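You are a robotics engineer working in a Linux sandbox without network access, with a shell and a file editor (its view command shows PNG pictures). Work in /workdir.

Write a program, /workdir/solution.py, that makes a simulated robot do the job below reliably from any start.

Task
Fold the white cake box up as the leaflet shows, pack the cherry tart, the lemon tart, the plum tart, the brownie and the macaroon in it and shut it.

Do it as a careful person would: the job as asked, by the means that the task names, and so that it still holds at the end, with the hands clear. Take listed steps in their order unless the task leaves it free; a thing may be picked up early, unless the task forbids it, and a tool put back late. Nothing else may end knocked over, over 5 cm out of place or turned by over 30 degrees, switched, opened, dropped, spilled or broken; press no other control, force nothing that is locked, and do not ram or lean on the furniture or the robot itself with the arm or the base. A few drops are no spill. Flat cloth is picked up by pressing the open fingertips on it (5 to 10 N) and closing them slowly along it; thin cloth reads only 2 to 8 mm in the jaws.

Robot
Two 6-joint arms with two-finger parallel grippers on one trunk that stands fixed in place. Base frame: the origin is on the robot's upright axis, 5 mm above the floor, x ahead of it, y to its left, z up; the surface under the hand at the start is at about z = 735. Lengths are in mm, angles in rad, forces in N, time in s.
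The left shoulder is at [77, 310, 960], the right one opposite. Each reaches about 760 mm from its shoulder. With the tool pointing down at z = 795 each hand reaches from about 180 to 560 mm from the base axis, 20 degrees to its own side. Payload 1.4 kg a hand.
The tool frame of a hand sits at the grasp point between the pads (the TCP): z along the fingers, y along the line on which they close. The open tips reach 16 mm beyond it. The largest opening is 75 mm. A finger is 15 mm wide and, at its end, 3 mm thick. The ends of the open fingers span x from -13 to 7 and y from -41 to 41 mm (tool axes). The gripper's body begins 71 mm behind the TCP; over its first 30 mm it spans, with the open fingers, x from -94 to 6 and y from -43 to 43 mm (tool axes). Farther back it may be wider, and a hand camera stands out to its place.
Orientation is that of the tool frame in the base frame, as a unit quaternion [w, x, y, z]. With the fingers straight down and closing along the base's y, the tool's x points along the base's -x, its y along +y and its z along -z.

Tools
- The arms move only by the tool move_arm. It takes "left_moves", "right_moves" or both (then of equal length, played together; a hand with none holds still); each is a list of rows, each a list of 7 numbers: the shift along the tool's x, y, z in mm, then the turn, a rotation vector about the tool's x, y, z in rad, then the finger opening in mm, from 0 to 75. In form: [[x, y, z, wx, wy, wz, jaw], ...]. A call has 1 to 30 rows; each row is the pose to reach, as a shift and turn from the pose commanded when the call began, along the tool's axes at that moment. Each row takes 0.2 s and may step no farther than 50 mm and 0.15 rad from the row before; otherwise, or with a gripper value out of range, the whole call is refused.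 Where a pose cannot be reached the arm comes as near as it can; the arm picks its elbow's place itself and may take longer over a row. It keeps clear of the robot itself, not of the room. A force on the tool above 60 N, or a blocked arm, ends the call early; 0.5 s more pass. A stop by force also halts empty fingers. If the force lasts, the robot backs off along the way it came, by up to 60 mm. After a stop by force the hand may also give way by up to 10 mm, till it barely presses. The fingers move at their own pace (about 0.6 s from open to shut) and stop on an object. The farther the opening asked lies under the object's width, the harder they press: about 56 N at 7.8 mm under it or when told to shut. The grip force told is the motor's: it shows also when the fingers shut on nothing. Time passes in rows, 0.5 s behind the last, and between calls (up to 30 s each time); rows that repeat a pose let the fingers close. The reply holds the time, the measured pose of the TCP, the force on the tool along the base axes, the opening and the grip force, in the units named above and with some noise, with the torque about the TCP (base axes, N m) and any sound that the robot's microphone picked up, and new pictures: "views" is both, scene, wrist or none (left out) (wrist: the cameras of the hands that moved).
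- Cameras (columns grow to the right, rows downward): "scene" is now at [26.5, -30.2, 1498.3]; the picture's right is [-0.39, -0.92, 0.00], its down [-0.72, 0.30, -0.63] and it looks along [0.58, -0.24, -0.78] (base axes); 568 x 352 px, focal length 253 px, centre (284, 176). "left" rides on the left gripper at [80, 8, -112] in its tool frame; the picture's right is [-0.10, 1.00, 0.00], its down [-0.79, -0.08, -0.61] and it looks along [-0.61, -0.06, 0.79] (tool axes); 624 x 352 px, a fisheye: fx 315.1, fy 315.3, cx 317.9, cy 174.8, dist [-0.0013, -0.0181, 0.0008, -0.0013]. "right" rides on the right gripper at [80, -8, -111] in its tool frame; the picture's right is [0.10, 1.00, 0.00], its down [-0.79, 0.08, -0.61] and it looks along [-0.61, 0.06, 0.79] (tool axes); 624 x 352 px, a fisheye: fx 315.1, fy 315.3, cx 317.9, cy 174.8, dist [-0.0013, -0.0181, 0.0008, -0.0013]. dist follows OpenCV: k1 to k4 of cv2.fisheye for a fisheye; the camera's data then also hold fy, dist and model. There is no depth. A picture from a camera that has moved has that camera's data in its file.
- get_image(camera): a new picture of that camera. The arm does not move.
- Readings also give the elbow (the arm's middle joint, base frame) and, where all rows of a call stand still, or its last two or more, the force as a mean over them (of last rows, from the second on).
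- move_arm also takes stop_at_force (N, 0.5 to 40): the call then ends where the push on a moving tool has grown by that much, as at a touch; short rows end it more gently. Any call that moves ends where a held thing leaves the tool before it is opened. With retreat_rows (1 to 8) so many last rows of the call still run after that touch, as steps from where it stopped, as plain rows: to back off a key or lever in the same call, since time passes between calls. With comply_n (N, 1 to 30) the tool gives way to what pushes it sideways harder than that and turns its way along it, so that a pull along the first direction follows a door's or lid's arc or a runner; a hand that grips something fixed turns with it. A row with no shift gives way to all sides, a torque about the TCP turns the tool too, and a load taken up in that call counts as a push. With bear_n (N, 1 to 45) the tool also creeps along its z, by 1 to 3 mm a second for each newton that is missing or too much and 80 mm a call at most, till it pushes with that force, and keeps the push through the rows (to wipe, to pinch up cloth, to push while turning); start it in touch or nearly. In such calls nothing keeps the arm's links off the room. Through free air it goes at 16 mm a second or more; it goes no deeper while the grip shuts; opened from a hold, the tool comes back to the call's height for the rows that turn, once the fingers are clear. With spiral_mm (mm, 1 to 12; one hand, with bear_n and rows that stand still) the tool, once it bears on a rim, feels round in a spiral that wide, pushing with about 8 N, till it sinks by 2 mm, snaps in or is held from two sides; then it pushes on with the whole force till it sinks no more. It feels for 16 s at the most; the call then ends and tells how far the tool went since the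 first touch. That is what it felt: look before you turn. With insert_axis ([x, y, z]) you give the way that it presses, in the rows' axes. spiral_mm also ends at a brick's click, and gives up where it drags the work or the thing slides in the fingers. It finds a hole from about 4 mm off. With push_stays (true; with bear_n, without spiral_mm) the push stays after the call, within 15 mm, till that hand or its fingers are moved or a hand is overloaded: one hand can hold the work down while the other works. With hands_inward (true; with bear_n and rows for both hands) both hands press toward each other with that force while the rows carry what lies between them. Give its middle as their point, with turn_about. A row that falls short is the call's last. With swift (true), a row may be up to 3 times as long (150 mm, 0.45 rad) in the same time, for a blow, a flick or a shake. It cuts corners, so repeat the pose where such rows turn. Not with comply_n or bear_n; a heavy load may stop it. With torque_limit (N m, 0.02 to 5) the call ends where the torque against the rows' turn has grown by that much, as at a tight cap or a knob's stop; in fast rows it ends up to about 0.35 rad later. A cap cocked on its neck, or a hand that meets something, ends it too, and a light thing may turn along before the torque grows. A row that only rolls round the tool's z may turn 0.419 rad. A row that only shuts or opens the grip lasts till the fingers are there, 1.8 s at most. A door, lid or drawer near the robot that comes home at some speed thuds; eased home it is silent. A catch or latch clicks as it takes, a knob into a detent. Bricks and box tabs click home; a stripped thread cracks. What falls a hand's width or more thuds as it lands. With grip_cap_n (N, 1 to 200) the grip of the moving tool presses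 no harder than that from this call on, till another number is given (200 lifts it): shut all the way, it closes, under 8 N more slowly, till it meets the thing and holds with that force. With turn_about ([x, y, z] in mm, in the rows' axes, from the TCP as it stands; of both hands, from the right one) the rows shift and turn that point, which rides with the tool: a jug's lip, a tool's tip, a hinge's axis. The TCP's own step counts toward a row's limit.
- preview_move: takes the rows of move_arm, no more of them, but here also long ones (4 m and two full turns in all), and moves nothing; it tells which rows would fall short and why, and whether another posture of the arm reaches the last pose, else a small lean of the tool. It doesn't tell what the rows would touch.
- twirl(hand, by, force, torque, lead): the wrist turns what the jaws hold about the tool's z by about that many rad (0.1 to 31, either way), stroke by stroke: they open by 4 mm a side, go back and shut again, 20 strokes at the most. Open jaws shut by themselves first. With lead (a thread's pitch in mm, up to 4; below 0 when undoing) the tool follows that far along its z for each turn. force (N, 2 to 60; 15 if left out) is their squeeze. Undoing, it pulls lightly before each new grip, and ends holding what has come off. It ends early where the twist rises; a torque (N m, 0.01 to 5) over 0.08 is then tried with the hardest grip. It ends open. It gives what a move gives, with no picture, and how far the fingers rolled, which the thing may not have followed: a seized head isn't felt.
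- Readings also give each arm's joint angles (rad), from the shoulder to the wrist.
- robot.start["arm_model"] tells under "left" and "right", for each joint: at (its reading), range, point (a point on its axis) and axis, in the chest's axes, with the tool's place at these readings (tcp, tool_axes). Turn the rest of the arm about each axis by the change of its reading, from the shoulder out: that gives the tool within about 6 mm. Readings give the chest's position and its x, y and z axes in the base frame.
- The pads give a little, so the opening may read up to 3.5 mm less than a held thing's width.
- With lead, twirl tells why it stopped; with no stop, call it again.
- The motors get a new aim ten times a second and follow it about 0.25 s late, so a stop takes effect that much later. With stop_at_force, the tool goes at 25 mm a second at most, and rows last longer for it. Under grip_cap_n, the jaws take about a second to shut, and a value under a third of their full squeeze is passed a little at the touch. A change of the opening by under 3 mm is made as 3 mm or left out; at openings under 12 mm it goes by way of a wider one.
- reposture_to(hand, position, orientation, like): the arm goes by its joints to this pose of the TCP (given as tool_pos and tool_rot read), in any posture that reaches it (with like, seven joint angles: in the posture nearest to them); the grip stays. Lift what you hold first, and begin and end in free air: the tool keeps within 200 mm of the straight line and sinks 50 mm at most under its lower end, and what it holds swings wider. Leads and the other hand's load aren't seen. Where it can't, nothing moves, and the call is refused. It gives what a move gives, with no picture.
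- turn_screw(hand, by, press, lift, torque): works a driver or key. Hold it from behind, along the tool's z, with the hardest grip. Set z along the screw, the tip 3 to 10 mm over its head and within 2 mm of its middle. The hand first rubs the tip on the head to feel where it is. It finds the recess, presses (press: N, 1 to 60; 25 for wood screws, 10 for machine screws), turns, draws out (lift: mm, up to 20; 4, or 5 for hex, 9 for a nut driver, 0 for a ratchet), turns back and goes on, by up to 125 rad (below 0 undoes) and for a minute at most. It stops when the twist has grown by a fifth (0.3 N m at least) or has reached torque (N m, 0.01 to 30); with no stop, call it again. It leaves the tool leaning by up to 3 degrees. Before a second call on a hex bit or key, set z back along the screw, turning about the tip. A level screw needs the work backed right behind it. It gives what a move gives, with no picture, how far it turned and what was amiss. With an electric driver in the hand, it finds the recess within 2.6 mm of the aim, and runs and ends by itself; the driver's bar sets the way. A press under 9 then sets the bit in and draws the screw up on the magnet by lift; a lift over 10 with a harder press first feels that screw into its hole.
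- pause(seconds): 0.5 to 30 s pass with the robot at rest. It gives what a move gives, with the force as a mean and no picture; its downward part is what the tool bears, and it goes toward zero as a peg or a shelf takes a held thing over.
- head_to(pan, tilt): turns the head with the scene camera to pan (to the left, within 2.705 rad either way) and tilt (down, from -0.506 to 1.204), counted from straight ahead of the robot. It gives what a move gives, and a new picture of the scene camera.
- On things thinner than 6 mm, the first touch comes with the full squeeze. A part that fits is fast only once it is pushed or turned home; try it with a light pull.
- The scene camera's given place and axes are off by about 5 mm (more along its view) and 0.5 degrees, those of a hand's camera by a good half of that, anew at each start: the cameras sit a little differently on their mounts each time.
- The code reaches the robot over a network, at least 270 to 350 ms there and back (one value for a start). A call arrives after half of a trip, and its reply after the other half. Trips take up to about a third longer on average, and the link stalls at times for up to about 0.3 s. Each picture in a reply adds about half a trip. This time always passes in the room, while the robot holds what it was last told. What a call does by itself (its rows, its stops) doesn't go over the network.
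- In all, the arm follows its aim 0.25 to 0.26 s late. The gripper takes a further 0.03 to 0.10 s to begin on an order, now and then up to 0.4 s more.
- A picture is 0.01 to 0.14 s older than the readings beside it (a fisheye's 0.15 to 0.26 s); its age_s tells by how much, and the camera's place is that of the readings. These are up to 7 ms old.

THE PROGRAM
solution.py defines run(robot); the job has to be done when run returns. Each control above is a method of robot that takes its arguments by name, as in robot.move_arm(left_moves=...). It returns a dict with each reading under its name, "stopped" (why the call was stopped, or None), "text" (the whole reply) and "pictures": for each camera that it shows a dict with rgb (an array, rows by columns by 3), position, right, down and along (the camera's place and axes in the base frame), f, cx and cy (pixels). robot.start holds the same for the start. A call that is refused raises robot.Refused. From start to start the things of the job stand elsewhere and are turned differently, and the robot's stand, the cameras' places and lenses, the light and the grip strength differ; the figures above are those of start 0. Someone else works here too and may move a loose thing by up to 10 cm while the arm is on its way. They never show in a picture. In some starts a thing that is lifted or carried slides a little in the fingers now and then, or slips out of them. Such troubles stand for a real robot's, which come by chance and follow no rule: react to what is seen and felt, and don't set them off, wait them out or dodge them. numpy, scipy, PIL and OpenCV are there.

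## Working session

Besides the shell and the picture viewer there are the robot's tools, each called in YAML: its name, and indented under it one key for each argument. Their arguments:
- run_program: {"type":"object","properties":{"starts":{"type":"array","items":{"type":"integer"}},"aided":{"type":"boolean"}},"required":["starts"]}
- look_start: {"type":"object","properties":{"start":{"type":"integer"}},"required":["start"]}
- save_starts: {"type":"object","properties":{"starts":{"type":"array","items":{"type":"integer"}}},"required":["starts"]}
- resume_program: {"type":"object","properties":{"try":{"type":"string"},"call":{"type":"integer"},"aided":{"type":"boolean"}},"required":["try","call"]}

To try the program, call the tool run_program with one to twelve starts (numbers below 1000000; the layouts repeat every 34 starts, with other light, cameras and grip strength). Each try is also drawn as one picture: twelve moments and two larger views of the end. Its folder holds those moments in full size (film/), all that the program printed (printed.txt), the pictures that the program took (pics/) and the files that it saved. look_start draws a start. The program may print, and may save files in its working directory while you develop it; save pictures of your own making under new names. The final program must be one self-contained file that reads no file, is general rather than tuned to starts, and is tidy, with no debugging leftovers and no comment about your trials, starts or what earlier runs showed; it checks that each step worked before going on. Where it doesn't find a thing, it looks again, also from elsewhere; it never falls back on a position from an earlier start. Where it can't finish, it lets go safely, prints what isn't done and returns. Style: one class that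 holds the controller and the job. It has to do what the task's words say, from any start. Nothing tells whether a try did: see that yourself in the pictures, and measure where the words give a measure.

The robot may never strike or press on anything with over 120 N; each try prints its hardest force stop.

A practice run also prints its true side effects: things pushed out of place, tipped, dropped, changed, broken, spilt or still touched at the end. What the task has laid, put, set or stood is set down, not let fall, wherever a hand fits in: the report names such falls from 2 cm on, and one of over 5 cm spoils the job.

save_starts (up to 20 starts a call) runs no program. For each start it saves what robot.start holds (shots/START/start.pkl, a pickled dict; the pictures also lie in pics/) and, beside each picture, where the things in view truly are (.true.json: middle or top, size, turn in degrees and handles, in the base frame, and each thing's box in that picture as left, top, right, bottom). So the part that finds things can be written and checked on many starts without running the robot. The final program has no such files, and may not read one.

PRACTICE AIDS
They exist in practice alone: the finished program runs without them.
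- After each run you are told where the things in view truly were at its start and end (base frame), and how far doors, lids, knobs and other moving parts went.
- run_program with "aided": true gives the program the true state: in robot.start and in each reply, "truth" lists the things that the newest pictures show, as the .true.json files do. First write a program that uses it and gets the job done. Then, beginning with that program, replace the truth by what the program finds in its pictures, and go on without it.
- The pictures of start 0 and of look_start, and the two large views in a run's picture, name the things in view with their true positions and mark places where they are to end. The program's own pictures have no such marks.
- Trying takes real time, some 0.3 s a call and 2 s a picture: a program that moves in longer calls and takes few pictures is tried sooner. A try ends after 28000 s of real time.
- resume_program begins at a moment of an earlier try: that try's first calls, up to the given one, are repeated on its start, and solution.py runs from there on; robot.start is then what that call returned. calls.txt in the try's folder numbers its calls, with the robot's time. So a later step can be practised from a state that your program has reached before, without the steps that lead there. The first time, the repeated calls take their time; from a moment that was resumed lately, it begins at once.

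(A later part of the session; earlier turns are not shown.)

resume_program:
  try: "090_start31"
  call: 176
  aided: true

```text
start 31: the program ran to its end; ended at 886 s after 58 calls; force stops 0; side effects: none; picture: runs/112_start31/film.png
truly, at the start (base frame, mm): white cake box middle [410.0, -6.0, 733.0], turned -164.0 degrees; cherry tart middle [317.0, 404.0, 754.0], turned 107.0 degrees; white cake box inside top [411.0, -7.0, 734.0], turned -164.0 degrees; lemon tart middle [339.0, 327.0, 754.0], turned 144.0 degrees; plum tart middle [361.0, 250.0, 754.0], turned -179.0 degrees; brownie middle [255.0, 349.0, 755.0], turned 115.0 degrees; macaroon middle [280.0, 262.0, 756.0], turned 107.0 degrees; white cake box right front ear middle [268.0, 67.0, 733.0], turned to 0.0 degrees (shut 90.0, open 0.0); white cake box right side middle [297.0, -38.0, 733.0], turned to 0.0 degrees (shut 90.0, open 0.0); white cake box front wall middle [381.0, 97.0, 733.0], turned to -0.0 degrees (shut 90.0, open 0.0); white cake box wall top middle [374.0, 120.0, 733.0], turned to -0.0 degrees (shut 90.0, open 0.0); white cake box inner wall middle [368.0, 143.0, 733.0], turned to 0.0 degrees (shut 90.0, open 0.0); white cake box right back ear middle [327.0, -140.0, 733.0], turned to 0.0 degrees (shut 90.0, open 0.0); cooling board middle [304.0, 316.0, 737.0], turned -163.0 degrees; white cake box back wall middle [440.0, -109.0, 733.0], turned to -0.0 degrees (shut 90.0, open 0.0); white cake box left front ear middle [493.0, 131.0, 733.0], turned to 0.0 degrees (shut 90.0, open 0.0)
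truly, at the end (base frame, mm): white cake box middle [424.0, -79.0, 733.0], turned -178.0 degrees; cherry tart middle [317.0, 404.0, 754.0], turned 107.0 degrees; white cake box inside top [424.0, -80.0, 734.0], turned -178.0 degrees; lemon tart middle [339.0, 327.0, 754.0], turned 144.0 degrees; plum tart middle [361.0, 250.0, 754.0], turned -179.0 degrees; brownie middle [255.0, 349.0, 755.0], turned 115.0 degrees; macaroon middle [280.0, 262.0, 756.0], turned 107.0 degrees; white cake box lid flap middle [433.0, -377.0, 747.0], turned to 61.6 degrees (shut 90.0, open 0.0); white cake box lid middle [430.0, -288.0, 733.0], turned to 0.0 degrees (shut 90.0, open 0.0); white cake box right lid wing middle [337.0, -293.0, 748.0], turned to 84.0 degrees (shut 90.0, open 0.0); white cake box left lid wing middle [524.0, -288.0, 748.0], turned to 82.0 degrees (shut 90.0, open 0.0); white cake box back wall middle [427.0, -186.0, 733.0], turned to -0.0 degrees (shut 90.0, open 0.0); white cake box left back ear middle [500.0, -161.0, 754.0], turned to 87.2 degrees (shut 90.0, open 0.0); white cake box right back ear middle [353.0, -165.0, 753.0], turned to 87.7 degrees (shut 90.0, open 0.0); cooling board middle [304.0, 316.0, 737.0], turned -163.0 degrees; white cake box right side middle [327.0, -81.0, 753.0], turned to 89.0 degrees (shut 90.0, open 0.0)
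truly, parts that move: white cake box right front ear turns from 90 (shut) to 0 (open) degrees: 0 at the start, 0 to 89.5 on the way, 89.5 at the end; white cake box right side turns from 90 (shut) to 0 (open) degrees: 0 at the start, 0 to 89 on the way, 89 at the end; white cake box front wall turns from 90 (shut) to 0 (open) degrees: -0 at the start, -0 to 89.4 on the way, 89.4 at the end; white cake box wall top turns from 90 (shut) to 0 (open) degrees: -0 at the start, -0 to 80.7 on the way, 80.7 at the end; white cake box inner wall turns from 90 (shut) to 0 (open) degrees: 0 at the start, 0 to 98.2 on the way, 98.2 at the end; white cake box right back ear turns from 90 (shut) to 0 (open) degrees: 0 at the start, 0 to 88 on the way, 87.7 at the end; white cake box back wall turns from 90 (shut) to 0 (open) degrees: -0 at the start, -0.1 to 0.1 on the way, -0 at the end; white cake box left front ear turns from 90 (shut) to 0 (open) degrees: 0 at the start, 0 to 0 on the way, 0 at the end
```

```bash
cd /workdir && dev/nt.sh 112_31
```

```text
176 FOLD THE RIGHT WING IN r-1/-25/22 room 6 cpu 0
185 level -3.0 P30 10,10,9,6,-9
186 bend wingR plan 75 jaw 25 w 25 g 0.0
187 see 0.91 wingR=8 
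193 level -3.0 P30 11,9,9,5,-9
194 bend wingR plan 87 jaw 20 w 35 g 0.3
195 see 0.94 wingR=29 moved [2.7 3.2 2.1] 
197 bend wingR plan 158 jaw 15 w 15 g 0.0
198 see 0.88 wingR=86 
198 SLIDE [428.9 -91.2 194. ] -> [430. -75. 185.]
198 grip (sideR r+1/0/0) 13 of 13
203 FOLD THE LEFT WING IN r-1/0/0 room 24 cpu 3
210 level -3.0 P30 17,17,17,17,-7
211 bend wingL plan 75 jaw 25 w 27 g 0.0
212 see 0.75 wingL=5 moved [6.8 0.1 0.3] 
218 level -3.0 P30 19,17,18,17,8
219 bend wingL plan 82 jaw 22 w 23 g 0.0
220 see 0.77 wingL=9 moved [5.3 0.6 0.4] 
221 bend wingL plan 82 jaw 22 w 31 g 6.8
222 see 0.69 wingL=28 moved [-12. 6.2 -2. ] 
224 bend wingL plan 158 jaw 15 w 16 g 0.0
225 see 0.72 wingL=82 
225 FOLD THE FLAP IN r-1/0/0 room 52 cpu 0
229 level -5.1 P30 13,3
230 bend flap plan 74 jaw 26 w 42 g 7.9
231 see 0.77 flap=35 
233 bend flap plan 112 jaw 37 w 35 g 0.0
234 see 0.74 flap=62 
234 END t 886 cpu 12
```

```bash
cd /workdir && python3 - <<'E'
p='dev/p4_fold.py'; s=open(p).read()
a=s.index("    def level_on(self"); b=s.index("    def unbend(")
s=s[:a]+'''    def level_on(self, hand, at, axis):
        """Rolls a pressing hand from its outer fingertip towards the inner one. Returns the tilt at which both bear."""
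        most = -np.inf
        for tilt in np.arange(HEEL, 1.5, .7):
            moment = axis @ self.move(**{hand: [at(tilt)]})[hand + '_moment']
            most = max(most, moment)
            if moment < most - .6:
                return tilt - .35
        return HEEL + 1 if most < 0 else -2.

    def bend(self, name, stance, target, misses=0):
        """One stroke on a flap, which stays held. Returns the angle planned and the maker of the waypoints.

        A flat flap is lifted by friction on its edge, so the outer fingertip starts on the table and the pinch is firm
        at first. The top of the front wall is pinched gently, or the crease next to it would bend in its stead.
        """
        def plan():
            length, start, extent, height = self.profile(name)
            inset = min(48. if name == 'front' else 36., 68 - extent)
            path = self.stroke(length, inset, max(0., start), target + start - self.angle(name))
            at = partial(self.astride, self.crease(name), stance, inset)
            return path, inset, at, at(0, 75, max(height + 20, 58))

        hand, flat = stance.hand, name != 'front' and self.angle(name) < FLAT
        low = flat or name not in ('front', 'top') and self.angle(name) < 20
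        if np.linalg.norm(gap(self.goal[hand].pose, plan()[3].pose) * [1, 1, .3, 100, 100, 100]) > 25:
            self.hover(hand, lambda: plan()[3])
        ((_, width, start), *path), inset, at, above = plan()
        firm = low and name != 'top' and self.off_trunk(hand, at(HEEL, 75, press=PRESS + 6, share=.5)) > 2
        pressing, spare = partial(at, press=PRESS + 6 * firm), inset - 7 if low else 9
        grip = {'top': 8, 'front': 13}.get(name, 13 + 2 * low) * (1, 1.2, .85)[misses % 3]
        if flat:
            on_both = partial(pressing, jaw=75, share=.5)
            self.move(**{hand: [above, at(HEEL, 75, 10), at(HEEL, 75, 2)._replace(speed=30), on_both(HEEL)]}, speed=100)
            tilt = self.level_on(hand, on_both, self.crease(name)[:3, 0])
            ways = [on_both(tilt + more)._replace(jaw=width - 9 - more) for more in (0, 0, 0, 0, 0, 0, 1, 3.1, 4.5, 6.2, 8)]
            self.move(**{hand: ways}, grip=grip * (1.15 if name == 'top' else 1.5)); self.say('  lift',self.reading[hand+'_gripper_width'],self.reading[hand+'_grasp_force'])
            ways, path = [], [point for point in path if point[0] > tilt + 9]
        else:
            ways = [above._replace(speed=100), at(0, 75, 5)._replace(speed=100), at(0, 75, -1)._replace(speed=30), pressing(0, 75),
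                    *[pressing(0, width)._replace(jaw=width - spare)] * 5]
        _, last_jaw, last_angle = path[-1]
        reached = last_angle - start + self.angle(name)
        through = reached > target - 3
        for step, jaw, angle in path:
            pinch = jaw - spare * (angle < last_angle - 5 or not through)
            ways.append(pressing(step, jaw)._replace(jaw=float(np.clip(pinch, last_jaw * through, 75))))
        self.move(**{hand: ways}, speed=45, hold=8 if through else 1, grip=grip)
        return reached, at

'''+s[b:]
open(p,'w').write(s)
p='dev/fl.py'; s=open(p).read()
s=s.replace("        m=re.search(r'bend","""        m=re.search(r'lift (\\d+)\\S* (\\d+)',l)
        if m: out+=f'w{m[1]}g{m[2]}'
        m=re.search(r'bend""")
open(p,'w').write(s)
E
dev/part.sh 090_31 176 'right wing' 'the flap'
```

```text
(no output)
```

resume_program:
  try: "090_start31"
  call: 176
  aided: true

```text
start 31: the program ran to its end; ended at 911 s after 72 calls; force stops 0; side effects: none; picture: runs/113_start31/film.png
truly, at the start (base frame, mm): white cake box middle [410.0, -6.0, 733.0], turned -164.0 degrees; cherry tart middle [317.0, 404.0, 754.0], turned 107.0 degrees; white cake box inside top [411.0, -7.0, 734.0], turned -164.0 degrees; lemon tart middle [339.0, 327.0, 754.0], turned 144.0 degrees; plum tart middle [361.0, 250.0, 754.0], turned -179.0 degrees; brownie middle [255.0, 349.0, 755.0], turned 115.0 degrees; macaroon middle [280.0, 262.0, 756.0], turned 107.0 degrees; white cake box right front ear middle [268.0, 67.0, 733.0], turned to 0.0 degrees (shut 90.0, open 0.0); white cake box right side middle [297.0, -38.0, 733.0], turned to 0.0 degrees (shut 90.0, open 0.0); white cake box front wall middle [381.0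, 97.0, 733.0], turned to -0.0 degrees (shut 90.0, open 0.0); white cake box wall top middle [374.0, 120.0, 733.0], turned to -0.0 degrees (shut 90.0, open 0.0); white cake box inner wall middle [368.0, 143.0, 733.0], turned to 0.0 degrees (shut 90.0, open 0.0); white cake box right back ear middle [327.0, -140.0, 733.0], turned to 0.0 degrees (shut 90.0, open 0.0); cooling board middle [304.0, 316.0, 737.0], turned -163.0 degrees; white cake box back wall middle [440.0, -109.0, 733.0], turned to -0.0 degrees (shut 90.0, open 0.0); white cake box left front ear middle [493.0, 131.0, 733.0], turned to 0.0 degrees (shut 90.0, open 0.0)
truly, at the end (base frame, mm): white cake box middle [424.0, -68.0, 733.0], turned -177.0 degrees; cherry tart middle [317.0, 404.0, 754.0], turned 107.0 degrees; white cake box inside top [424.0, -70.0, 734.0], turned -177.0 degrees; lemon tart middle [339.0, 327.0, 754.0], turned 144.0 degrees; plum tart middle [361.0, 250.0, 754.0], turned -179.0 degrees; brownie middle [255.0, 349.0, 755.0], turned 115.0 degrees; macaroon middle [280.0, 262.0, 756.0], turned 107.0 degrees; white cake box lid flap middle [438.0, -367.0, 746.0], turned to 57.8 degrees (shut 90.0, open 0.0); white cake box lid middle [434.0, -277.0, 733.0], turned to 0.0 degrees (shut 90.0, open 0.0); white cake box right lid wing middle [341.0, -284.0, 748.0], turned to 85.9 degrees (shut 90.0, open 0.0); white cake box left lid wing middle [527.0, -276.0, 748.0], turned to 85.0 degrees (shut 90.0, open 0.0); white cake box back wall middle [429.0, -175.0, 733.0], turned to -0.0 degrees (shut 90.0, open 0.0); white cake box right back ear middle [354.0, -156.0, 753.0], turned to 87.9 degrees (shut 90.0, open 0.0); white cake box left back ear middle [501.0, -149.0, 754.0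], turned to 87.5 degrees (shut 90.0, open 0.0); cooling board middle [304.0, 316.0, 737.0], turned -163.0 degrees; white cake box right side middle [327.0, -73.0, 753.0], turned to 89.0 degrees (shut 90.0, open 0.0)
truly, parts that move: white cake box right front ear turns from 90 (shut) to 0 (open) degrees: 0 at the start, 0 to 89.5 on the way, 89.5 at the end; white cake box right side turns from 90 (shut) to 0 (open) degrees: 0 at the start, 0 to 89.1 on the way, 89 at the end; white cake box front wall turns from 90 (shut) to 0 (open) degrees: -0 at the start, -0 to 89.4 on the way, 89.4 at the end; white cake box wall top turns from 90 (shut) to 0 (open) degrees: -0 at the start, -0 to 80.7 on the way, 80.7 at the end; white cake box inner wall turns from 90 (shut) to 0 (open) degrees: 0 at the start, 0 to 98.2 on the way, 98.2 at the end; white cake box right back ear turns from 90 (shut) to 0 (open) degrees: 0 at the start, 0 to 88 on the way, 87.9 at the end; white cake box back wall turns from 90 (shut) to 0 (open) degrees: -0 at the start, -0.1 to -0 on the way, -0 at the end; white cake box left front ear turns from 90 (shut) to 0 (open) degrees: 0 at the start, 0 to 0 on the way, 0 at the end
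```

```bash
cd /workdir && python3 dev/fl.py 113; grep -n "ft_force" dev/fake.py | cut -c1-250
```

```text
t31
wingR 176 r-1/-25/22 (-3.0 10:-6)w62g21>3 (-3.7 10:0)w59g22>8>37>89
wingL 206 r+1/0/0 (-3.0 18:10)w52g0>1 (-3.0 16:6)w60g27>4 (-2.3 17:1)w61g16>36>86
flap 239 r-1/0/0 (-5.1 16:5)w63g18>12>58
```

```bash
cd /workdir && cat > dev/e_l1.py <<'E'
def full(s,name,st,cap,sh,P,speed,ends=(5,10,16,23,32),cap2=None):
    h=st.hand; s.calibrate(h); s.park(OTHER[h]); s.hover(h,lambda:s.astride(s.crease(name),st,27,0,75,58))
    fr=s.crease(name); L=s.profile(name)[0]; inset=min(36,68-L); path=np.array(s.stroke(L,inset,0,158)); W=path[0,1]
    at=partial(s.astride,fr,st,inset); both=partial(at,jaw=75,press=P,share=.5)
    s.move(**{h:[at(HEEL,75,10),at(HEEL,75,2)._replace(speed=30),both(HEEL)]},speed=100); t=s.level_on(h,both,fr[:3,0]); s.lines.pop()
    def o(r): return f"w{r[h+'_gripper_width']:.0f}/{s.goal[h].jaw:.0f}g{r[h+'_grasp_force']:.0f}F{(fr[:3,:3].T@r[h+'_ft_force'])[1]:.0f},{r[h+'_ft_force'][2]:.0f}"+(f"={s.truth[name]['now']:.0f}" if s.tt[name]==s.ncall else '')
    out=[o(s.move(**{h:[both(t)._replace(jaw=W-12)]},hold=5,grip=cap))]
    for i,e in enumerate(ends):
        ways=[]
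        for u in np.linspace(t,e,int((e-t)/speed)+2)[1:]:
            j=np.interp(u,path[:,0],path[:,1]); ways.append(at(u,np.interp(u,[0,10],[72,j]),press=P,share=np.interp(u,[-2,6],[.5,sh]))._replace(jaw=j-np.interp(u,[-3,20],[12,inset-7])))
        t=e; out.append(o(s.move(**{h:ways},views='wrist',grip=cap2 if i else None)))
    s.say(name,cap,sh,P,speed,*out)
    r=s.unbend(h,at,65); s.loosen(**{name:(30,8)}); s.see(r,name)
E
cat dev/e_l1.py > dev/e_x.py && cat >> dev/e_x.py <<'E'
def exp(s):
    full(s,'wingL',Stance('right',-1,0,0),22,.1,30,2)
    full(s,'wingR',Stance('right',-1,-25,22),22,.1,30,2)
    full(s,'flap',s.flap_stance('flap')[1],22,.1,30,2,cap2=15)
E
dev/mk.sh dev/e_x.py runs/090_start31 176
```

```text
(no output)
```

resume_program:
  try: "090_start31"
  call: 176
  aided: true

```text
start 31: the program ran to its end; ended at 810 s after 43 calls; force stops 0; side effects: none; picture: runs/114_start31/film.png
truly, at the start (base frame, mm): white cake box middle [410.0, -6.0, 733.0], turned -164.0 degrees; cherry tart middle [317.0, 404.0, 754.0], turned 107.0 degrees; white cake box inside top [411.0, -7.0, 734.0], turned -164.0 degrees; lemon tart middle [339.0, 327.0, 754.0], turned 144.0 degrees; plum tart middle [361.0, 250.0, 754.0], turned -179.0 degrees; brownie middle [255.0, 349.0, 755.0], turned 115.0 degrees; macaroon middle [280.0, 262.0, 756.0], turned 107.0 degrees; white cake box right front ear middle [268.0, 67.0, 733.0], turned to 0.0 degrees (shut 90.0, open 0.0); white cake box right side middle [297.0, -38.0, 733.0], turned to 0.0 degrees (shut 90.0, open 0.0); white cake box front wall middle [381.0, 97.0, 733.0], turned to -0.0 degrees (shut 90.0, open 0.0); white cake box wall top middle [374.0, 120.0,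 733.0], turned to -0.0 degrees (shut 90.0, open 0.0); white cake box inner wall middle [368.0, 143.0, 733.0], turned to 0.0 degrees (shut 90.0, open 0.0); white cake box right back ear middle [327.0, -140.0, 733.0], turned to 0.0 degrees (shut 90.0, open 0.0); cooling board middle [304.0, 316.0, 737.0], turned -163.0 degrees; white cake box back wall middle [440.0, -109.0, 733.0], turned to -0.0 degrees (shut 90.0, open 0.0); white cake box left front ear middle [493.0, 131.0, 733.0], turned to 0.0 degrees (shut 90.0, open 0.0)
truly, at the end (base frame, mm): white cake box middle [421.0, -107.0, 733.0], turned -170.0 degrees; cherry tart middle [317.0, 404.0, 754.0], turned 107.0 degrees; white cake box inside top [422.0, -108.0, 734.0], turned -170.0 degrees; lemon tart middle [339.0, 327.0, 754.0], turned 144.0 degrees; plum tart middle [361.0, 250.0, 754.0], turned -179.0 degrees; brownie middle [255.0, 349.0, 755.0], turned 115.0 degrees; macaroon middle [280.0, 262.0, 756.0], turned 107.0 degrees; white cake box lid flap middle [475.0, -407.0, 739.0], turned to 23.6 degrees (shut 90.0, open 0.0); white cake box lid middle [458.0, -313.0, 733.0], turned to 0.0 degrees (shut 90.0, open 0.0); white cake box right lid wing middle [353.0, -334.0, 736.0], turned to 13.6 degrees (shut 90.0, open 0.0); white cake box left lid wing middle [564.0, -296.0, 733.0], turned to 0.2 degrees (shut 90.0, open 0.0); white cake box back wall middle [440.0, -212.0, 733.0], turned to -0.0 degrees (shut 90.0, open 0.0); white cake box right back ear middle [363.0, -202.0, 754.0], turned to 88.0 degrees (shut 90.0, open 0.0); white cake box left back ear middle [509.0, -177.0, 754.0], turned to 87.5 degrees (shut 90.0, open 0.0); cooling board middle [304.0, 316.0, 737.0], turned -163.0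 degrees; white cake box right side middle [326.0, -124.0, 753.0], turned to 88.4 degrees (shut 90.0, open 0.0)
truly, parts that move: white cake box right front ear turns from 90 (shut) to 0 (open) degrees: 0 at the start, 0 to 0 on the way, 0 at the end; white cake box right side turns from 90 (shut) to 0 (open) degrees: 0 at the start, 0 to 88.4 on the way, 88.4 at the end; white cake box front wall turns from 90 (shut) to 0 (open) degrees: -0 at the start, -0 to 89.3 on the way, 89.3 at the end; white cake box wall top turns from 90 (shut) to 0 (open) degrees: -0 at the start, -0 to 80.6 on the way, 80.6 at the end; white cake box inner wall turns from 90 (shut) to 0 (open) degrees: 0 at the start, 0 to 98.2 on the way, 98.2 at the end; white cake box right back ear turns from 90 (shut) to 0 (open) degrees: 0 at the start, 0 to 88 on the way, 88 at the end; white cake box back wall turns from 90 (shut) to 0 (open) degrees: -0 at the start, -0.1 to -0 on the way, -0 at the end; white cake box left front ear turns from 90 (shut) to 0 (open) degrees: 0 at the start, 0 to 0 on the way, 0 at the end
```

```bash
cd /workdir && W=250 dev/nt.sh 114_31; python3 dev/truetip.py 114_31 | cut -d' ' -f1,2,10-
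```

```text
192 wingL 22 0.1 30 2 w65/56g22F2,33=0 w51/50g0F-1,31=0 w45/45g0F-2,30=0 w38/38g0F-2,30=0 w32/32g0F-3,29=0 w23/25g0F1,28=0
193 see 0.85 wingL=8 moved [5.8 0.1 0.2] ERR wingL 8/0
207 wingR 22 0.1 30 2 w64/56g20F4,36=0 w63/50g20F6,36=17 w56/45g17F0,36=27 w45/38g12F1,34=34 w34/32g10F4,33=36 w29/25g18F8,23=43
208 see 0.93 wingR=16 
218 flap 22 0.1 30 2 w58/56g10F-0,34=0 w57/50g22F0,32=18 w56/45g10F1,33=28 w54/39g13F1,30=39 w50/32g9F2,31=51 w34/26g8F6,29=50
219 see 0.79 flap=27 
219 END t 810 cpu 3
188 wingL seen [[-37,-2],[16,2]] 4.4 q0.71 0
189 wingL seen [[-32,2],[14,10]] 9.9 q0.76 0
190 wingL seen [[-36,-3],[2,7]] 14.5 q0.72 0
191 wingL seen [[-34,-3],[-3,10]] 22.0 q0.83 0
192 wingL seen [[-35,-4],[-12,9]] 29.9 q1.00 0
203 wingR seen [[-35,6],[30,14]] 6.3 q1.00 17
204 wingR seen [[-30,6],[27,19]] 12.1 q1.00 27
205 wingR seen [[-20,7],[24,22]] 19.0 q1.00 34
206 wingR seen [[-7,6],[25,23]] 27.6 q1.00 36
207 wingR seen [[5,4],[29,23]] 38.7 qnan 43
214 flap seen [[-28,3],[32,10]] 6.9 q0.69 18
215 flap seen [[-28,3],[29,16]] 12.4 q0.68 28
216 flap seen [[-27,3],[26,21]] 18.5 q0.66 39
217 flap seen [[-26,5],[21,27]] 25.9 q0.67 51
218 flap seen [[-4,-2],[25,21]] 37.2 q0.00 50/workdir/dev/truetip.py:18: RuntimeWarning: invalid value encountered in scalar divide
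  print(e['n'],cr,f'out{out:.1f} P{-s.goal[h].push[2]:.0f}','goal',g.split(',')[0][2:],'read',a,'seen',f(),f'q{t[0].sum()/t[1].sum():.2f}',round(s.truth[cr]['now']))
```

```bash
cd /workdir && cat > dev/e_l0.py <<'E'
def trial(s,name,st,cap,dt=0,P=30,sh=.1,inset=None):
    h=st.hand; s.loosen(**{name:(0,.1)}); fr=s.crease(name); F=inverse(fr); L=s.profile(name)[0]; inset=inset or min(36,68-L); W=inset+L; J=W+7
    def at(t,jaw=J,z=0,P=P,sh=.5): return s.astride(fr,st,inset,t,J,z,P,sh)._replace(jaw=jaw)
    def M(): return f"w{s.reading[h+'_gripper_width']:.0f}g{s.reading[h+'_grasp_force']:.0f}M{10*fr[:3,0]@s.reading[h+'_moment']:.0f}"
    s.move(**{h:[at(0,J,15,0),at(HEEL,J,10,0),at(HEEL,J,2,0)._replace(speed=30),at(HEEL)]}); t=s.level_on(h,at,fr[:3,0])+dt; s.lines.pop()
    s.move(**{h:[at(t),at(t)]}); o=f'{t:.1f}'+M()[5:]
    jaw=W-(15 if cap<99 else 6)
    for _ in range(4):
        r=s.move(**{h:[at(t,jaw)]},hold=3,grip=cap)
        if r[h+'_grasp_force']>10: break
        jaw-=3.1
    o+=M(); k=3.1*(cap>99)
    r=s.move(**{h:[at(t+.7,jaw),at(t+1.5,jaw-k),at(t+3,jaw-k,sh=.4),at(t+4.5,jaw-k,sh=.3),at(t+6,jaw-2*k,sh=.2),at(t+8,jaw-2*k,sh=sh)]},views='wrist',speed=45)
    o+=f"={s.truth[name]['now']:.0f}" if s.tt[name]==s.ncall else '?'
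    o+=f"g{r[h+'_grasp_force']:.0f}" if r[h+'_grasp_force']>2 else ''
    n=len(s.lines); s.see(s.move(**{h:[at(3,J,sh=0)]*3+[at(0,J,0,8,0),at(0,J,3,0),at(0,J,60,0)]},hold=2,grip=200,views='wrist')); s.lines=s.lines[:n]
    d=(F@s.crease(name))[1,3]
    return o+(f'd{d:.0f}' if abs(d)>7 else '')
def above(s,name,st):
    s.calibrate(st.hand); s.park(OTHER[st.hand]); s.hover(st.hand,lambda:s.astride(s.crease(name),st,27,0,75,58))
E
cat dev/e_l0.py > dev/e_x.py && cat >> dev/e_x.py <<'E'
def exp(s):
    name,st='wingL',Stance('right',-1,0,0); above(s,name,st)
    for P in (30,24):
        for dt in (.5,0,-.7): s.say(P,dt,*[trial(s,name,st,cap,dt,P) for cap in (22,200)])
E
dev/mk.sh dev/e_x.py runs/090_start31 176
```

```text
(no output)
```

resume_program:
  try: "090_start31"
  call: 176
  aided: true

```text
start 31: the program ran to its end; ended at 816 s after 59 calls; force stops 0; side effects: none; picture: runs/115_start31/film.png
truly, at the start (base frame, mm): white cake box middle [410.0, -6.0, 733.0], turned -164.0 degrees; cherry tart middle [317.0, 404.0, 754.0], turned 107.0 degrees; white cake box inside top [411.0, -7.0, 734.0], turned -164.0 degrees; lemon tart middle [339.0, 327.0, 754.0], turned 144.0 degrees; plum tart middle [361.0, 250.0, 754.0], turned -179.0 degrees; brownie middle [255.0, 349.0, 755.0], turned 115.0 degrees; macaroon middle [280.0, 262.0, 756.0], turned 107.0 degrees; white cake box right front ear middle [268.0, 67.0, 733.0], turned to 0.0 degrees (shut 90.0, open 0.0); white cake box right side middle [297.0, -38.0, 733.0], turned to 0.0 degrees (shut 90.0, open 0.0); white cake box front wall middle [381.0, 97.0, 733.0], turned to -0.0 degrees (shut 90.0, open 0.0); white cake box wall top middle [374.0, 120.0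, 733.0], turned to -0.0 degrees (shut 90.0, open 0.0); white cake box inner wall middle [368.0, 143.0, 733.0], turned to 0.0 degrees (shut 90.0, open 0.0); white cake box right back ear middle [327.0, -140.0, 733.0], turned to 0.0 degrees (shut 90.0, open 0.0); cooling board middle [304.0, 316.0, 737.0], turned -163.0 degrees; white cake box back wall middle [440.0, -109.0, 733.0], turned to -0.0 degrees (shut 90.0, open 0.0); white cake box left front ear middle [493.0, 131.0, 733.0], turned to 0.0 degrees (shut 90.0, open 0.0)
truly, at the end (base frame, mm): white cake box middle [436.0, -102.0, 733.0], turned -170.0 degrees; cherry tart middle [317.0, 404.0, 754.0], turned 107.0 degrees; white cake box inside top [436.0, -104.0, 734.0], turned -170.0 degrees; lemon tart middle [339.0, 327.0, 754.0], turned 144.0 degrees; plum tart middle [361.0, 250.0, 754.0], turned -179.0 degrees; brownie middle [255.0, 349.0, 755.0], turned 115.0 degrees; macaroon middle [280.0, 262.0, 756.0], turned 107.0 degrees; white cake box left lid wing middle [580.0, -292.0, 733.0], turned to 2.4 degrees (shut 90.0, open 0.0); white cake box lid middle [473.0, -308.0, 733.0], turned to 0.0 degrees (shut 90.0, open 0.0); white cake box left back ear middle [523.0, -172.0, 754.0], turned to 87.5 degrees (shut 90.0, open 0.0); white cake box lid flap middle [491.0, -404.0, 733.0], turned to 0.2 degrees (shut 90.0, open 0.0); white cake box back wall middle [455.0, -208.0, 733.0], turned to -0.0 degrees (shut 90.0, open 0.0); white cake box right lid wing middle [368.0, -330.0, 733.0], turned to 0.1 degrees (shut 90.0, open 0.0); white cake box right back ear middle [378.0, -198.0, 754.0], turned to 88.0 degrees (shut 90.0, open 0.0); white cake box left side middle [531.0, -85.0, 753.0],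 turned to 88.4 degrees (shut 90.0, open 0.0); white cake box right side middle [340.0, -120.0, 753.0], turned to 88.4 degrees (shut 90.0, open 0.0)
truly, parts that move: white cake box right front ear turns from 90 (shut) to 0 (open) degrees: 0 at the start, 0 to 0 on the way, 0 at the end; white cake box right side turns from 90 (shut) to 0 (open) degrees: 0 at the start, 0 to 88.4 on the way, 88.4 at the end; white cake box front wall turns from 90 (shut) to 0 (open) degrees: -0 at the start, -0 to 89.3 on the way, 89.3 at the end; white cake box wall top turns from 90 (shut) to 0 (open) degrees: -0 at the start, -0 to 80.6 on the way, 80.6 at the end; white cake box inner wall turns from 90 (shut) to 0 (open) degrees: 0 at the start, 0 to 98.2 on the way, 98.2 at the end; white cake box right back ear turns from 90 (shut) to 0 (open) degrees: 0 at the start, 0 to 88 on the way, 88 at the end; white cake box back wall turns from 90 (shut) to 0 (open) degrees: -0 at the start, -0.1 to -0 on the way, -0 at the end; white cake box left front ear turns from 90 (shut) to 0 (open) degrees: 0 at the start, 0 to 0 on the way, 0 at the end
```

```bash
cd /workdir && W=250 dev/nt.sh 115_31
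```

```text
201 30 0.5 -2.5M8w61g13M1=0 -2.5M-3w59g16M-6=0
224 30 0 -3.0M18w53g18M2=0 -3.0M14w58g14M-6=17g14
235 EXC Trouble('the right arm cannot reach a pose') ['trial:2097', 'move:438', 'aims:423']
235 END t 815 cpu 2
```

```bash
cd /workdir && cat > dev/e_l0.py <<'E'
def trial(s,name,st,cap,rows,dt=0,P=30,sh=.2,inset=None):
    h=st.hand; s.loosen(**{name:(0,.1)}); fr=s.crease(name); F=inverse(fr); L=s.profile(name)[0]; inset=inset or min(36,68-L); W=inset+L; J=W+5
    def at(t,jaw=J,z=0,P=P,sh=.5): return s.astride(fr,st,inset,t,J,z,P,sh)._replace(jaw=jaw)
    def M(): return f"w{s.reading[h+'_gripper_width']:.0f}g{s.reading[h+'_grasp_force']:.0f}M{10*fr[:3,0]@s.reading[h+'_moment']:.0f}"
    s.move(**{h:[at(0,J,15,0),at(HEEL,J,10,0),at(HEEL,J,2,0)._replace(speed=30),at(HEEL)]}); t=s.level_on(h,at,fr[:3,0])+dt; s.lines.pop()
    jaw=W-(24 if cap<99 else 6)
    for _ in range(4):
        r=s.move(**{h:[at(t,jaw)]},hold=4,grip=cap)
        if r[h+'_grasp_force']>10 or cap<99: break
        jaw-=3.1
    o=M(); k=3.1*(cap>99)
    ways=[at(t+.7,jaw),at(t+1.4,jaw-k),at(t+2.4,jaw-k),at(t+3.6,jaw-k,sh=.4),at(t+5,jaw-2*k,sh=.3),at(t+6.5,jaw-2*k,sh=sh)]
    r=s.move(**{h:[w for w in ways for _ in range(rows)]},views='wrist',speed=45)
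    o+=f"={s.truth[name]['now']:.0f}" if s.tt[name]==s.ncall else '?'
    o+=f"w{r[h+'_gripper_width']:.0f}g{r[h+'_grasp_force']:.0f}" if r[h+'_grasp_force']>2 else ''
    n=len(s.lines); s.see(s.move(**{h:[at(3,J,sh=0)]*3+[at(0,J,0,8,0),at(0,J,3,0),at(0,J,60,0)]},hold=2,grip=200,views='wrist')); s.lines=s.lines[:n]
    d=(F@s.crease(name))[1,3]
    return o+(f'd{d:.0f}' if abs(d)>5 else '')
def above(s,name,st):
    s.calibrate(st.hand); s.park(OTHER[st.hand]); s.hover(st.hand,lambda:s.astride(s.crease(name),st,27,0,75,58))
E
cat dev/e_l0.py > dev/e_x.py && cat >> dev/e_x.py <<'E'
def exp(s):
    for flip in (1,-1,1,-1):
        name,st='wingL',Stance('right',flip,0,0); above(s,name,st)
        s.say(flip,*[trial(s,name,st,cap,rows) for cap in (22,200) for rows in (1,5)])
        if s.x[0]>432: s.slide(np.array([415,-75,np.radians(185)]))
E
dev/mk.sh dev/e_x.py runs/113_start31 206
```

```text
(no output)
```

resume_program:
  try: "113_start31"
  call: 206
  aided: true

```text
start 31: the program ran to its end; ended at 1191 s after 184 calls; force stops 0; side effects: none; picture: runs/116_start31/film.png
truly, at the start (base frame, mm): white cake box middle [410.0, -6.0, 733.0], turned -164.0 degrees; cherry tart middle [317.0, 404.0, 754.0], turned 107.0 degrees; white cake box inside top [411.0, -7.0, 734.0], turned -164.0 degrees; lemon tart middle [339.0, 327.0, 754.0], turned 144.0 degrees; plum tart middle [361.0, 250.0, 754.0], turned -179.0 degrees; brownie middle [255.0, 349.0, 755.0], turned 115.0 degrees; macaroon middle [280.0, 262.0, 756.0], turned 107.0 degrees; white cake box right front ear middle [268.0, 67.0, 733.0], turned to 0.0 degrees (shut 90.0, open 0.0); white cake box right side middle [297.0, -38.0, 733.0], turned to 0.0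 degrees (shut 90.0, open 0.0); white cake box front wall middle [381.0, 97.0, 733.0], turned to -0.0 degrees (shut 90.0, open 0.0); white cake box wall top middle [374.0, 120.0, 733.0], turned to -0.0 degrees (shut 90.0, open 0.0); white cake box inner wall middle [368.0, 143.0, 733.0], turned to 0.0 degrees (shut 90.0, open 0.0); white cake box right back ear middle [327.0, -140.0, 733.0], turned to 0.0 degrees (shut 90.0, open 0.0); cooling board middle [304.0, 316.0, 737.0], turned -163.0 degrees; white cake box back wall middle [440.0, -109.0, 733.0], turned to -0.0 degrees (shut 90.0, open 0.0); white cake box left front ear middle [493.0, 131.0, 733.0], turned to 0.0 degrees (shut 90.0, open 0.0)
truly, at the end (base frame, mm): white cake box middle [407.0, -86.0, 733.0], turned -177.0 degrees; cherry tart middle [317.0, 404.0, 754.0], turned 107.0 degrees; white cake box inside top [407.0, -87.0, 734.0], turned -177.0 degrees; lemon tart middle [339.0, 327.0, 754.0], turned 144.0 degrees; plum tart middle [361.0, 250.0, 754.0], turned -179.0 degrees; brownie middle [255.0, 349.0, 755.0], turned 115.0 degrees; macaroon middle [280.0, 262.0, 756.0], turned 107.0 degrees; white cake box right side middle [310.0, -90.0, 753.0], turned to 89.3 degrees (shut 90.0, open 0.0); white cake box right back ear middle [337.0, -173.0, 753.0], turned to 87.9 degrees (shut 90.0, open 0.0); white cake box right front ear middle [332.0, -5.0, 753.0], turned to 89.5 degrees (shut 90.0, open 0.0); white cake box wall top middle [403.0, -2.0, 774.0], turned to 80.8 degrees (shut 90.0, open 0.0); white cake box inner wall middle [404.0, -6.0, 755.0], turned to 98.1 degrees (shut 90.0, open 0.0); white cake box front wall middle [403.0, 1.0, 753.0], turned to 89.3 degrees (shut 90.0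, open 0.0); white cake box back wall middle [412.0, -193.0, 733.0], turned to -0.0 degrees (shut 90.0, open 0.0); white cake box left back ear middle [484.0, -166.0, 754.0], turned to 87.4 degrees (shut 90.0, open 0.0); white cake box left side middle [504.0, -81.0, 753.0], turned to 88.4 degrees (shut 90.0, open 0.0)
truly, parts that move: white cake box right front ear turns from 90 (shut) to 0 (open) degrees: 0 at the start, 0 to 89.5 on the way, 89.5 at the end; white cake box right side turns from 90 (shut) to 0 (open) degrees: 0 at the start, 0 to 89.3 on the way, 89.3 at the end; white cake box front wall turns from 90 (shut) to 0 (open) degrees: -0 at the start, -0 to 89.4 on the way, 89.3 at the end; white cake box wall top turns from 90 (shut) to 0 (open) degrees: -0 at the start, -0 to 80.8 on the way, 80.8 at the end; white cake box inner wall turns from 90 (shut) to 0 (open) degrees: 0 at the start, 0 to 98.2 on the way, 98.1 at the end; white cake box right back ear turns from 90 (shut) to 0 (open) degrees: 0 at the start, 0 to 88 on the way, 87.9 at the end; white cake box back wall turns from 90 (shut) to 0 (open) degrees: -0 at the start, -0.1 to -0 on the way, -0 at the end; white cake box left front ear turns from 90 (shut) to 0 (open) degrees: 0 at the start, 0 to 0 on the way, 0 at the end
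```

```bash
cd /workdir && W=250 dev/nt.sh 116_31 | grep -v see; head -3 runs/113_start31/calls.txt | cut -c1-150
```

```text
250 1 w66g19M-5=14w65g20 w62g21M1=13w61g21 w59g15M-6=14w51g12 w59g19M1=0
293 -1 w66g19M1=14w65g20 w62g17M-0=14w61g18d6 w59g14M-4=1 w58g11M-5=0
293 SLIDE [433.7 -48.2 185.1] -> [415. -75. 185.]
293 grip (sideR r+1/0/0) 13 of 13
342 1 w65g18M2=14w64g19 w63g19M-0=14w62g19 w60g23M-6=1 w62g17M1=15w55g12
386 -1 w62g20M-1=0d6 w60g20M1=14w59g20 w56g23M-4=1 w59g16M-4=14w53g18
386 SLIDE [433.2 -70.9 185.4] -> [415. -75. 185.]
386 grip (sideR r+1/0/0) 13 of 13
390 END t 1190 cpu 8
1 5.4 s move_arm
2 7.1 s head_to
3 14.9 s move_arm
```

```bash
cd /workdir && python3 - <<'E'
p='dev/p4_fold.py'; s=open(p).read()
s=s.replace("""            ways = [on_both(tilt + more)._replace(jaw=width - 9 - more) for more in (0, 0, 0, 0, 0, 0, 1, 3.1, 4.5, 6.2, 8)]
""","""            ways = [on_both(tilt + 6.5 * part, share=.5 - .25 * part)._replace(jaw=width - spare)
                    for part in np.linspace(-.2, 1, 24).clip(0) ** 1.5]
""")
s=s.replace("ways, path = [], [point for point in path if point[0] > tilt + 9]","ways, path = ways[-1:] * 3, [point for point in path if point[0] > tilt + 7]")
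s=s.replace("""            ways.append(pressing(step, jaw)._replace(jaw=float(np.clip(pinch, last_jaw * through, 75))))
        self.move(**{hand: ways}, speed=45,""","""            way = pressing(step, jaw, share=low * .25 * (1 - step / TILT))
            ways.append(way._replace(jaw=float(np.clip(pinch, last_jaw * through, 75))))
        self.move(**{hand: ways}, speed=18 if low else 45,""")
open(p,'w').write(s)
E
dev/part.sh 090_31 176 'right wing' 'the flap'
```

```text
(no output)
```

resume_program:
  try: "090_start31"
  call: 176
  aided: true

```text
start 31: the program ran to its end; ended at 884 s after 60 calls; force stops 0; side effects: none; picture: runs/117_start31/film.png
truly, at the start (base frame, mm): white cake box middle [410.0, -6.0, 733.0], turned -164.0 degrees; cherry tart middle [317.0, 404.0, 754.0], turned 107.0 degrees; white cake box inside top [411.0, -7.0, 734.0], turned -164.0 degrees; lemon tart middle [339.0, 327.0, 754.0], turned 144.0 degrees; plum tart middle [361.0, 250.0, 754.0], turned -179.0 degrees; brownie middle [255.0, 349.0, 755.0], turned 115.0 degrees; macaroon middle [280.0, 262.0, 756.0], turned 107.0 degrees; white cake box right front ear middle [268.0, 67.0, 733.0], turned to 0.0 degrees (shut 90.0, open 0.0); white cake box right side middle [297.0, -38.0, 733.0], turned to 0.0 degrees (shut 90.0, open 0.0); white cake box front wall middle [381.0, 97.0, 733.0], turned to -0.0 degrees (shut 90.0, open 0.0); white cake box wall top middle [374.0, 120.0, 733.0], turned to -0.0 degrees (shut 90.0, open 0.0); white cake box inner wall middle [368.0, 143.0, 733.0], turned to 0.0 degrees (shut 90.0, open 0.0); white cake box right back ear middle [327.0, -140.0, 733.0], turned to 0.0 degrees (shut 90.0, open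 0.0); cooling board middle [304.0, 316.0, 737.0], turned -163.0 degrees; white cake box back wall middle [440.0, -109.0, 733.0], turned to -0.0 degrees (shut 90.0, open 0.0); white cake box left front ear middle [493.0, 131.0, 733.0], turned to 0.0 degrees (shut 90.0, open 0.0)
truly, at the end (base frame, mm): white cake box middle [419.0, -108.0, 733.0], turned -170.0 degrees; cherry tart middle [317.0, 404.0, 754.0], turned 107.0 degrees; white cake box inside top [419.0, -110.0, 734.0], turned -170.0 degrees; lemon tart middle [339.0, 327.0, 754.0], turned 144.0 degrees; plum tart middle [361.0, 250.0, 754.0], turned -179.0 degrees; brownie middle [255.0, 349.0, 755.0], turned 115.0 degrees; macaroon middle [280.0, 262.0, 756.0], turned 107.0 degrees; cooling board middle [304.0, 316.0, 737.0], turned -163.0 degrees; white cake box right lid wing middle [362.0, -333.0, 748.0], turned to 84.3 degrees (shut 90.0, open 0.0); white cake box lid flap middle [470.0, -410.0, 733.0], turned to 0.1 degrees (shut 90.0, open 0.0); white cake box lid middle [454.0, -314.0, 733.0], turned to 0.0 degrees (shut 90.0, open 0.0); white cake box right back ear middle [360.0, -203.0, 754.0], turned to 88.0 degrees (shut 90.0, open 0.0); white cake box back wall middle [437.0, -214.0, 733.0], turned to -0.0 degrees (shut 90.0, open 0.0); white cake box right side middle [323.0, -124.0, 753.0], turned to 88.4 degrees (shut 90.0, open 0.0); white cake box left lid wing middle [561.0, -299.0, 733.0], turned to 0.2 degrees (shut 90.0, open 0.0)
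truly, parts that move: white cake box right front ear turns from 90 (shut) to 0 (open) degrees: 0 at the start, 0 to 0 on the way, 0 at the end; white cake box right side turns from 90 (shut) to 0 (open) degrees: 0 at the start, 0 to 88.4 on the way, 88.4 at the end; white cake box front wall turns from 90 (shut) to 0 (open) degrees: -0 at the start, -0 to 89.3 on the way, 89.3 at the end; white cake box wall top turns from 90 (shut) to 0 (open) degrees: -0 at the start, -0 to 80.6 on the way, 80.6 at the end; white cake box inner wall turns from 90 (shut) to 0 (open) degrees: 0 at the start, 0 to 98.2 on the way, 98.2 at the end; white cake box right back ear turns from 90 (shut) to 0 (open) degrees: 0 at the start, 0 to 88 on the way, 88 at the end; white cake box back wall turns from 90 (shut) to 0 (open) degrees: -0 at the start, -0.1 to -0 on the way, -0 at the end; white cake box left front ear turns from 90 (shut) to 0 (open) degrees: 0 at the start, 0 to 0 on the way, 0 at the end
The right hand could not be parked: a move ended early (out of reach).
```

```bash
cd /workdir && python3 dev/fl.py 117; dev/part.sh 090_29 155 'right wing' 'the flap'
```

```text
t31
wingR 176 r-1/-25/22 (-3.0 10:-7)w63g21>4 (-3.0 10:-1)w59g22>6 (-3.0 10:-6)w65g16>8>36>85
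wingL 212 r+1/-25/22 (-2.3 17:-8)w54g17>2 (-2.3 19:-7)w42g14
```

resume_program:
  try: "090_start29"
  call: 155
  aided: true

```text
start 29: the program ran to its end; ended at 905 s after 81 calls; force stops 0; side effects: none; picture: runs/118_start29/film.png
truly, at the start (base frame, mm): white cake box middle [478.0, -219.0, 743.0], turned 169.0 degrees; cherry tart middle [523.0, 82.0, 765.0], turned -128.0 degrees; white cake box inside top [478.0, -220.0, 745.0], turned 169.0 degrees; lemon tart middle [573.0, 145.0, 765.0], turned -91.0 degrees; plum tart middle [623.0, 207.0, 765.0], turned -54.0 degrees; brownie middle [604.0, 63.0, 766.0], turned -120.0 degrees; macaroon middle [660.0, 134.0, 766.0], turned -128.0 degrees; white cake box right front ear middle [383.0, -90.0, 743.0], turned to 0.0 degrees (shut 90.0, open 0.0); white cake box right side middle [363.0, -197.0, 743.0], turned to 0.0 degrees (shut 90.0, open 0.0); white cake box right back ear middle [344.0, -302.0, 743.0], turned to 0.0 degrees (shut 90.0, open 0.0); white cake box front wall middle [498.0, -113.0, 743.0], turned to -0.0 degrees (shut 90.0, open 0.0); white cake box wall top middle [502.0, -90.0, 743.0], turned to -0.0 degrees (shut 90.0, open 0.0); white cake box inner wall middle [507.0, -67.0, 743.0], turned to 0.0 degrees (shut 90.0, open 0.0); white cake box back wall middle [458.0, -324.0, 743.0], turned to -0.0 degrees (shut 90.0, open 0.0); white cake box right lid wing middle [333.0, -407.0, 743.0], turned to 0.0 degrees (shut 90.0, open 0.0); white cake box left front ear middle [613.0, -133.0, 743.0], turned to 0.0 degrees (shut 90.0, open 0.0)
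truly, at the end (base frame, mm): white cake box middle [470.0, -211.0, 743.0], turned 169.0 degrees; cherry tart middle [523.0, 82.0, 765.0], turned -128.0 degrees; white cake box inside top [469.0, -212.0, 745.0], turned 169.0 degrees; lemon tart middle [573.0, 145.0, 765.0], turned -91.0 degrees; plum tart middle [623.0, 207.0, 765.0], turned -54.0 degrees; brownie middle [604.0, 63.0, 766.0], turned -120.0 degrees; macaroon middle [660.0, 134.0, 766.0], turned -128.0 degrees; white cake box lid flap middle [413.0, -504.0, 757.0], turned to 60.4 degrees (shut 90.0, open 0.0); white cake box lid middle [430.0, -416.0, 743.0], turned to -0.0 degrees (shut 90.0, open 0.0); white cake box left lid wing middle [521.0, -437.0, 759.0], turned to 84.4 degrees (shut 90.0, open 0.0); white cake box right lid wing middle [338.0, -401.0, 759.0], turned to 84.1 degrees (shut 90.0, open 0.0); white cake box back wall middle [449.0, -316.0, 743.0], turned to -0.0 degrees (shut 90.0, open 0.0); white cake box left back ear middle [526.0, -308.0, 764.0], turned to 87.1 degrees (shut 90.0, open 0.0); white cake box right back ear middle [381.0, -280.0, 764.0], turned to 87.5 degrees (shut 90.0, open 0.0); white cake box left side middle [565.0, -229.0, 764.0], turned to 88.4 degrees (shut 90.0, open 0.0); white cake box right side middle [374.0, -192.0, 764.0], turned to 88.4 degrees (shut 90.0, open 0.0)
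truly, parts that move: white cake box right front ear turns from 90 (shut) to 0 (open) degrees: 0 at the start, 0 to 89.5 on the way, 89.5 at the end; white cake box right side turns from 90 (shut) to 0 (open) degrees: 0 at the start, 0 to 88.5 on the way, 88.4 at the end; white cake box right back ear turns from 90 (shut) to 0 (open) degrees: 0 at the start, 0 to 87.6 on the way, 87.5 at the end; white cake box front wall turns from 90 (shut) to 0 (open) degrees: -0 at the start, -0 to 89.3 on the way, 89.3 at the end; white cake box wall top turns from 90 (shut) to 0 (open) degrees: -0 at the start, -0 to 80.8 on the way, 80.8 at the end; white cake box inner wall turns from 90 (shut) to 0 (open) degrees: 0 at the start, 0 to 98.1 on the way, 98.1 at the end; white cake box back wall turns from 90 (shut) to 0 (open) degrees: -0 at the start, -0.1 to -0 on the way, -0 at the end; white cake box right lid wing turns from 90 (shut) to 0 (open) degrees: 0 at the start, 0 to 152 on the way, 84.1 at the end
```

```bash
cd /workdir && python3 dev/fl.py 118; grep -h 'moved\|FAIL' runs/11[78]*/notes.txt | cut -c1-80
```

```text
t29
wingR 155 r+1/0/0 (-2.3 12:-5)w64g18>1 (-2.3 10:-11)w62g24>1 (-2.3 12:-10)w64g16>1 (-2.3 12:-4)w64g17>29>83
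wingL 201 r-1/0/0 (-3.0 11:-8)w62g19>6 (-2.3 11:-12)w64g22>28>84
flap 224 r-1/0/0 (-3.7 11:1)w58g18>29>60
206   see 0.90 wingR=8 moved [-3.1 -2.  -0.4]  ERR box[ 11.7  11.3 -10.1] 2.2 t0
223   see 0.77 wingL=2 moved [5.4 0.9 0.3]  ERR box[ 10.6  13.4 -10.1] 2.3 t0
232 FAIL a move ended early (stopped in row 24 (right hand): the arm was blocked
168   see 0.77 wingR=1 moved [-3.6  0.1 -0.3]  ERR box[-4.5 -8.2 -1.8] -1.0 t0
178   see 0.78 wingR=1 moved [-4.   0.7 -0.2]  ERR box[-4.4 -7.5 -1.9] -1.2 t0
188   see 0.77 wingR=1 moved [-4.5  0.7 -0.2]  ERR box[-4.  -7.8 -2. ] -1.4 t0
221   see 0.73 wingL=28 moved [-10.    6.7  -1.6]  ERR box[-3.  -8.  -2.2] -1.0 
```

```bash
cd /workdir && W=250 dev/nt.sh 117_31 224; python3 dev/tips.py 117_31 right wingL 229 234; python3 - <<'E'
import pickle
L=pickle.load(open('/workdir/runs/117_start31/log.pkl','rb'))
for n,r,e in L[-5:-1]:
    print(e['n'],e['tag'],r['stopped'],r['right_joint angles'],e['pre']['aim']['right'].round(2),[l for l in r['text'].split('\n') if 'reach' in l])
E
```

```text
230 level -2.3 P30 19,17,17,17,15,-7
231 lift 42.7 14.7
232 !! stopped in row 24 (right hand): the arm was blocked (hand on something outs bend
232 FAIL a move ended early (stopped in row 24 (right hand): the arm was blocked (hand on something outside); the comma ['fold_flap:1175', 'bend:2043', 'bend:1155', 'move:465']
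236 !! right hand out of reach, approached as far as the arm can: row 29 (row 29: joint 4 at its end (1 is at the shoulder); short by 17.0 mm and 0.052 rad) park
236 END t 883 cpu 5
229 level_on [[-41, -1], [36, -5]] -3 goal [[-37, 5], [41, 1]] -3 F [-1. -5. 33.] w 74.2 g 0.1 
230 level_on [[-40, -1], [37, -5]] -2 goal [[-37, 5], [41, 2]] -2 F [-0.  5. 33.] w 74.9 g 0.1 
231 bend [[-13, -2], [32, 2]] 6 goal [[-19, 7], [23, 10]] 4 F [-0.  2. 30.] w 42.7 g 14.7 
232 bend [[-5, 14], [16, 31]] 38 goal [[-5, 14], [16, 31]] 38 F [-0. -2.  2.] w 24.3 g 0.0 
233 park [[-14, 7], [8, 23]] 36 goal [[-5, 14], [16, 31]] 38 F [-0. -3.  1.] w 24.2 g 0.1 
234 park [[-14, 7], [8, 23]] 36 goal [[-5, 14], [16, 31]] 38 F [ 1. -4.  1.] w 24.2 g 0.1 
233 let_go/lift_off/park None [0.065, 0.738, 0.0, 2.023, -0.169, 1.874, 1.569] [ 0.06  0.74  2.02 -0.22  1.88  1.57] []
234 let_go/lift_off/park None [0.065, 0.738, 0.0, 2.023, -0.169, 1.874, 1.569] [ 0.06  0.74  2.02 -0.22  1.88  1.57] []
235 failed/let_go/lift_off None [0.065, 0.735, 0.0, 2.016, -0.183, 1.874, 1.571] [ 0.06  0.74  2.02 -0.22  1.88  1.57] []
236 let_go/lift_off/park None [-0.602, 0.208, 0.0, 1.515, 1.522, 1.618, -0.415] [ 0.06  0.74  2.03 -0.22  1.88  1.58] ['right hand out of reach, approached as far as the arm can: row 29 (row 29: joint 4 at its end (1 is at the shoulder); short by 17.0 mm and 0.052 rad)']
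```

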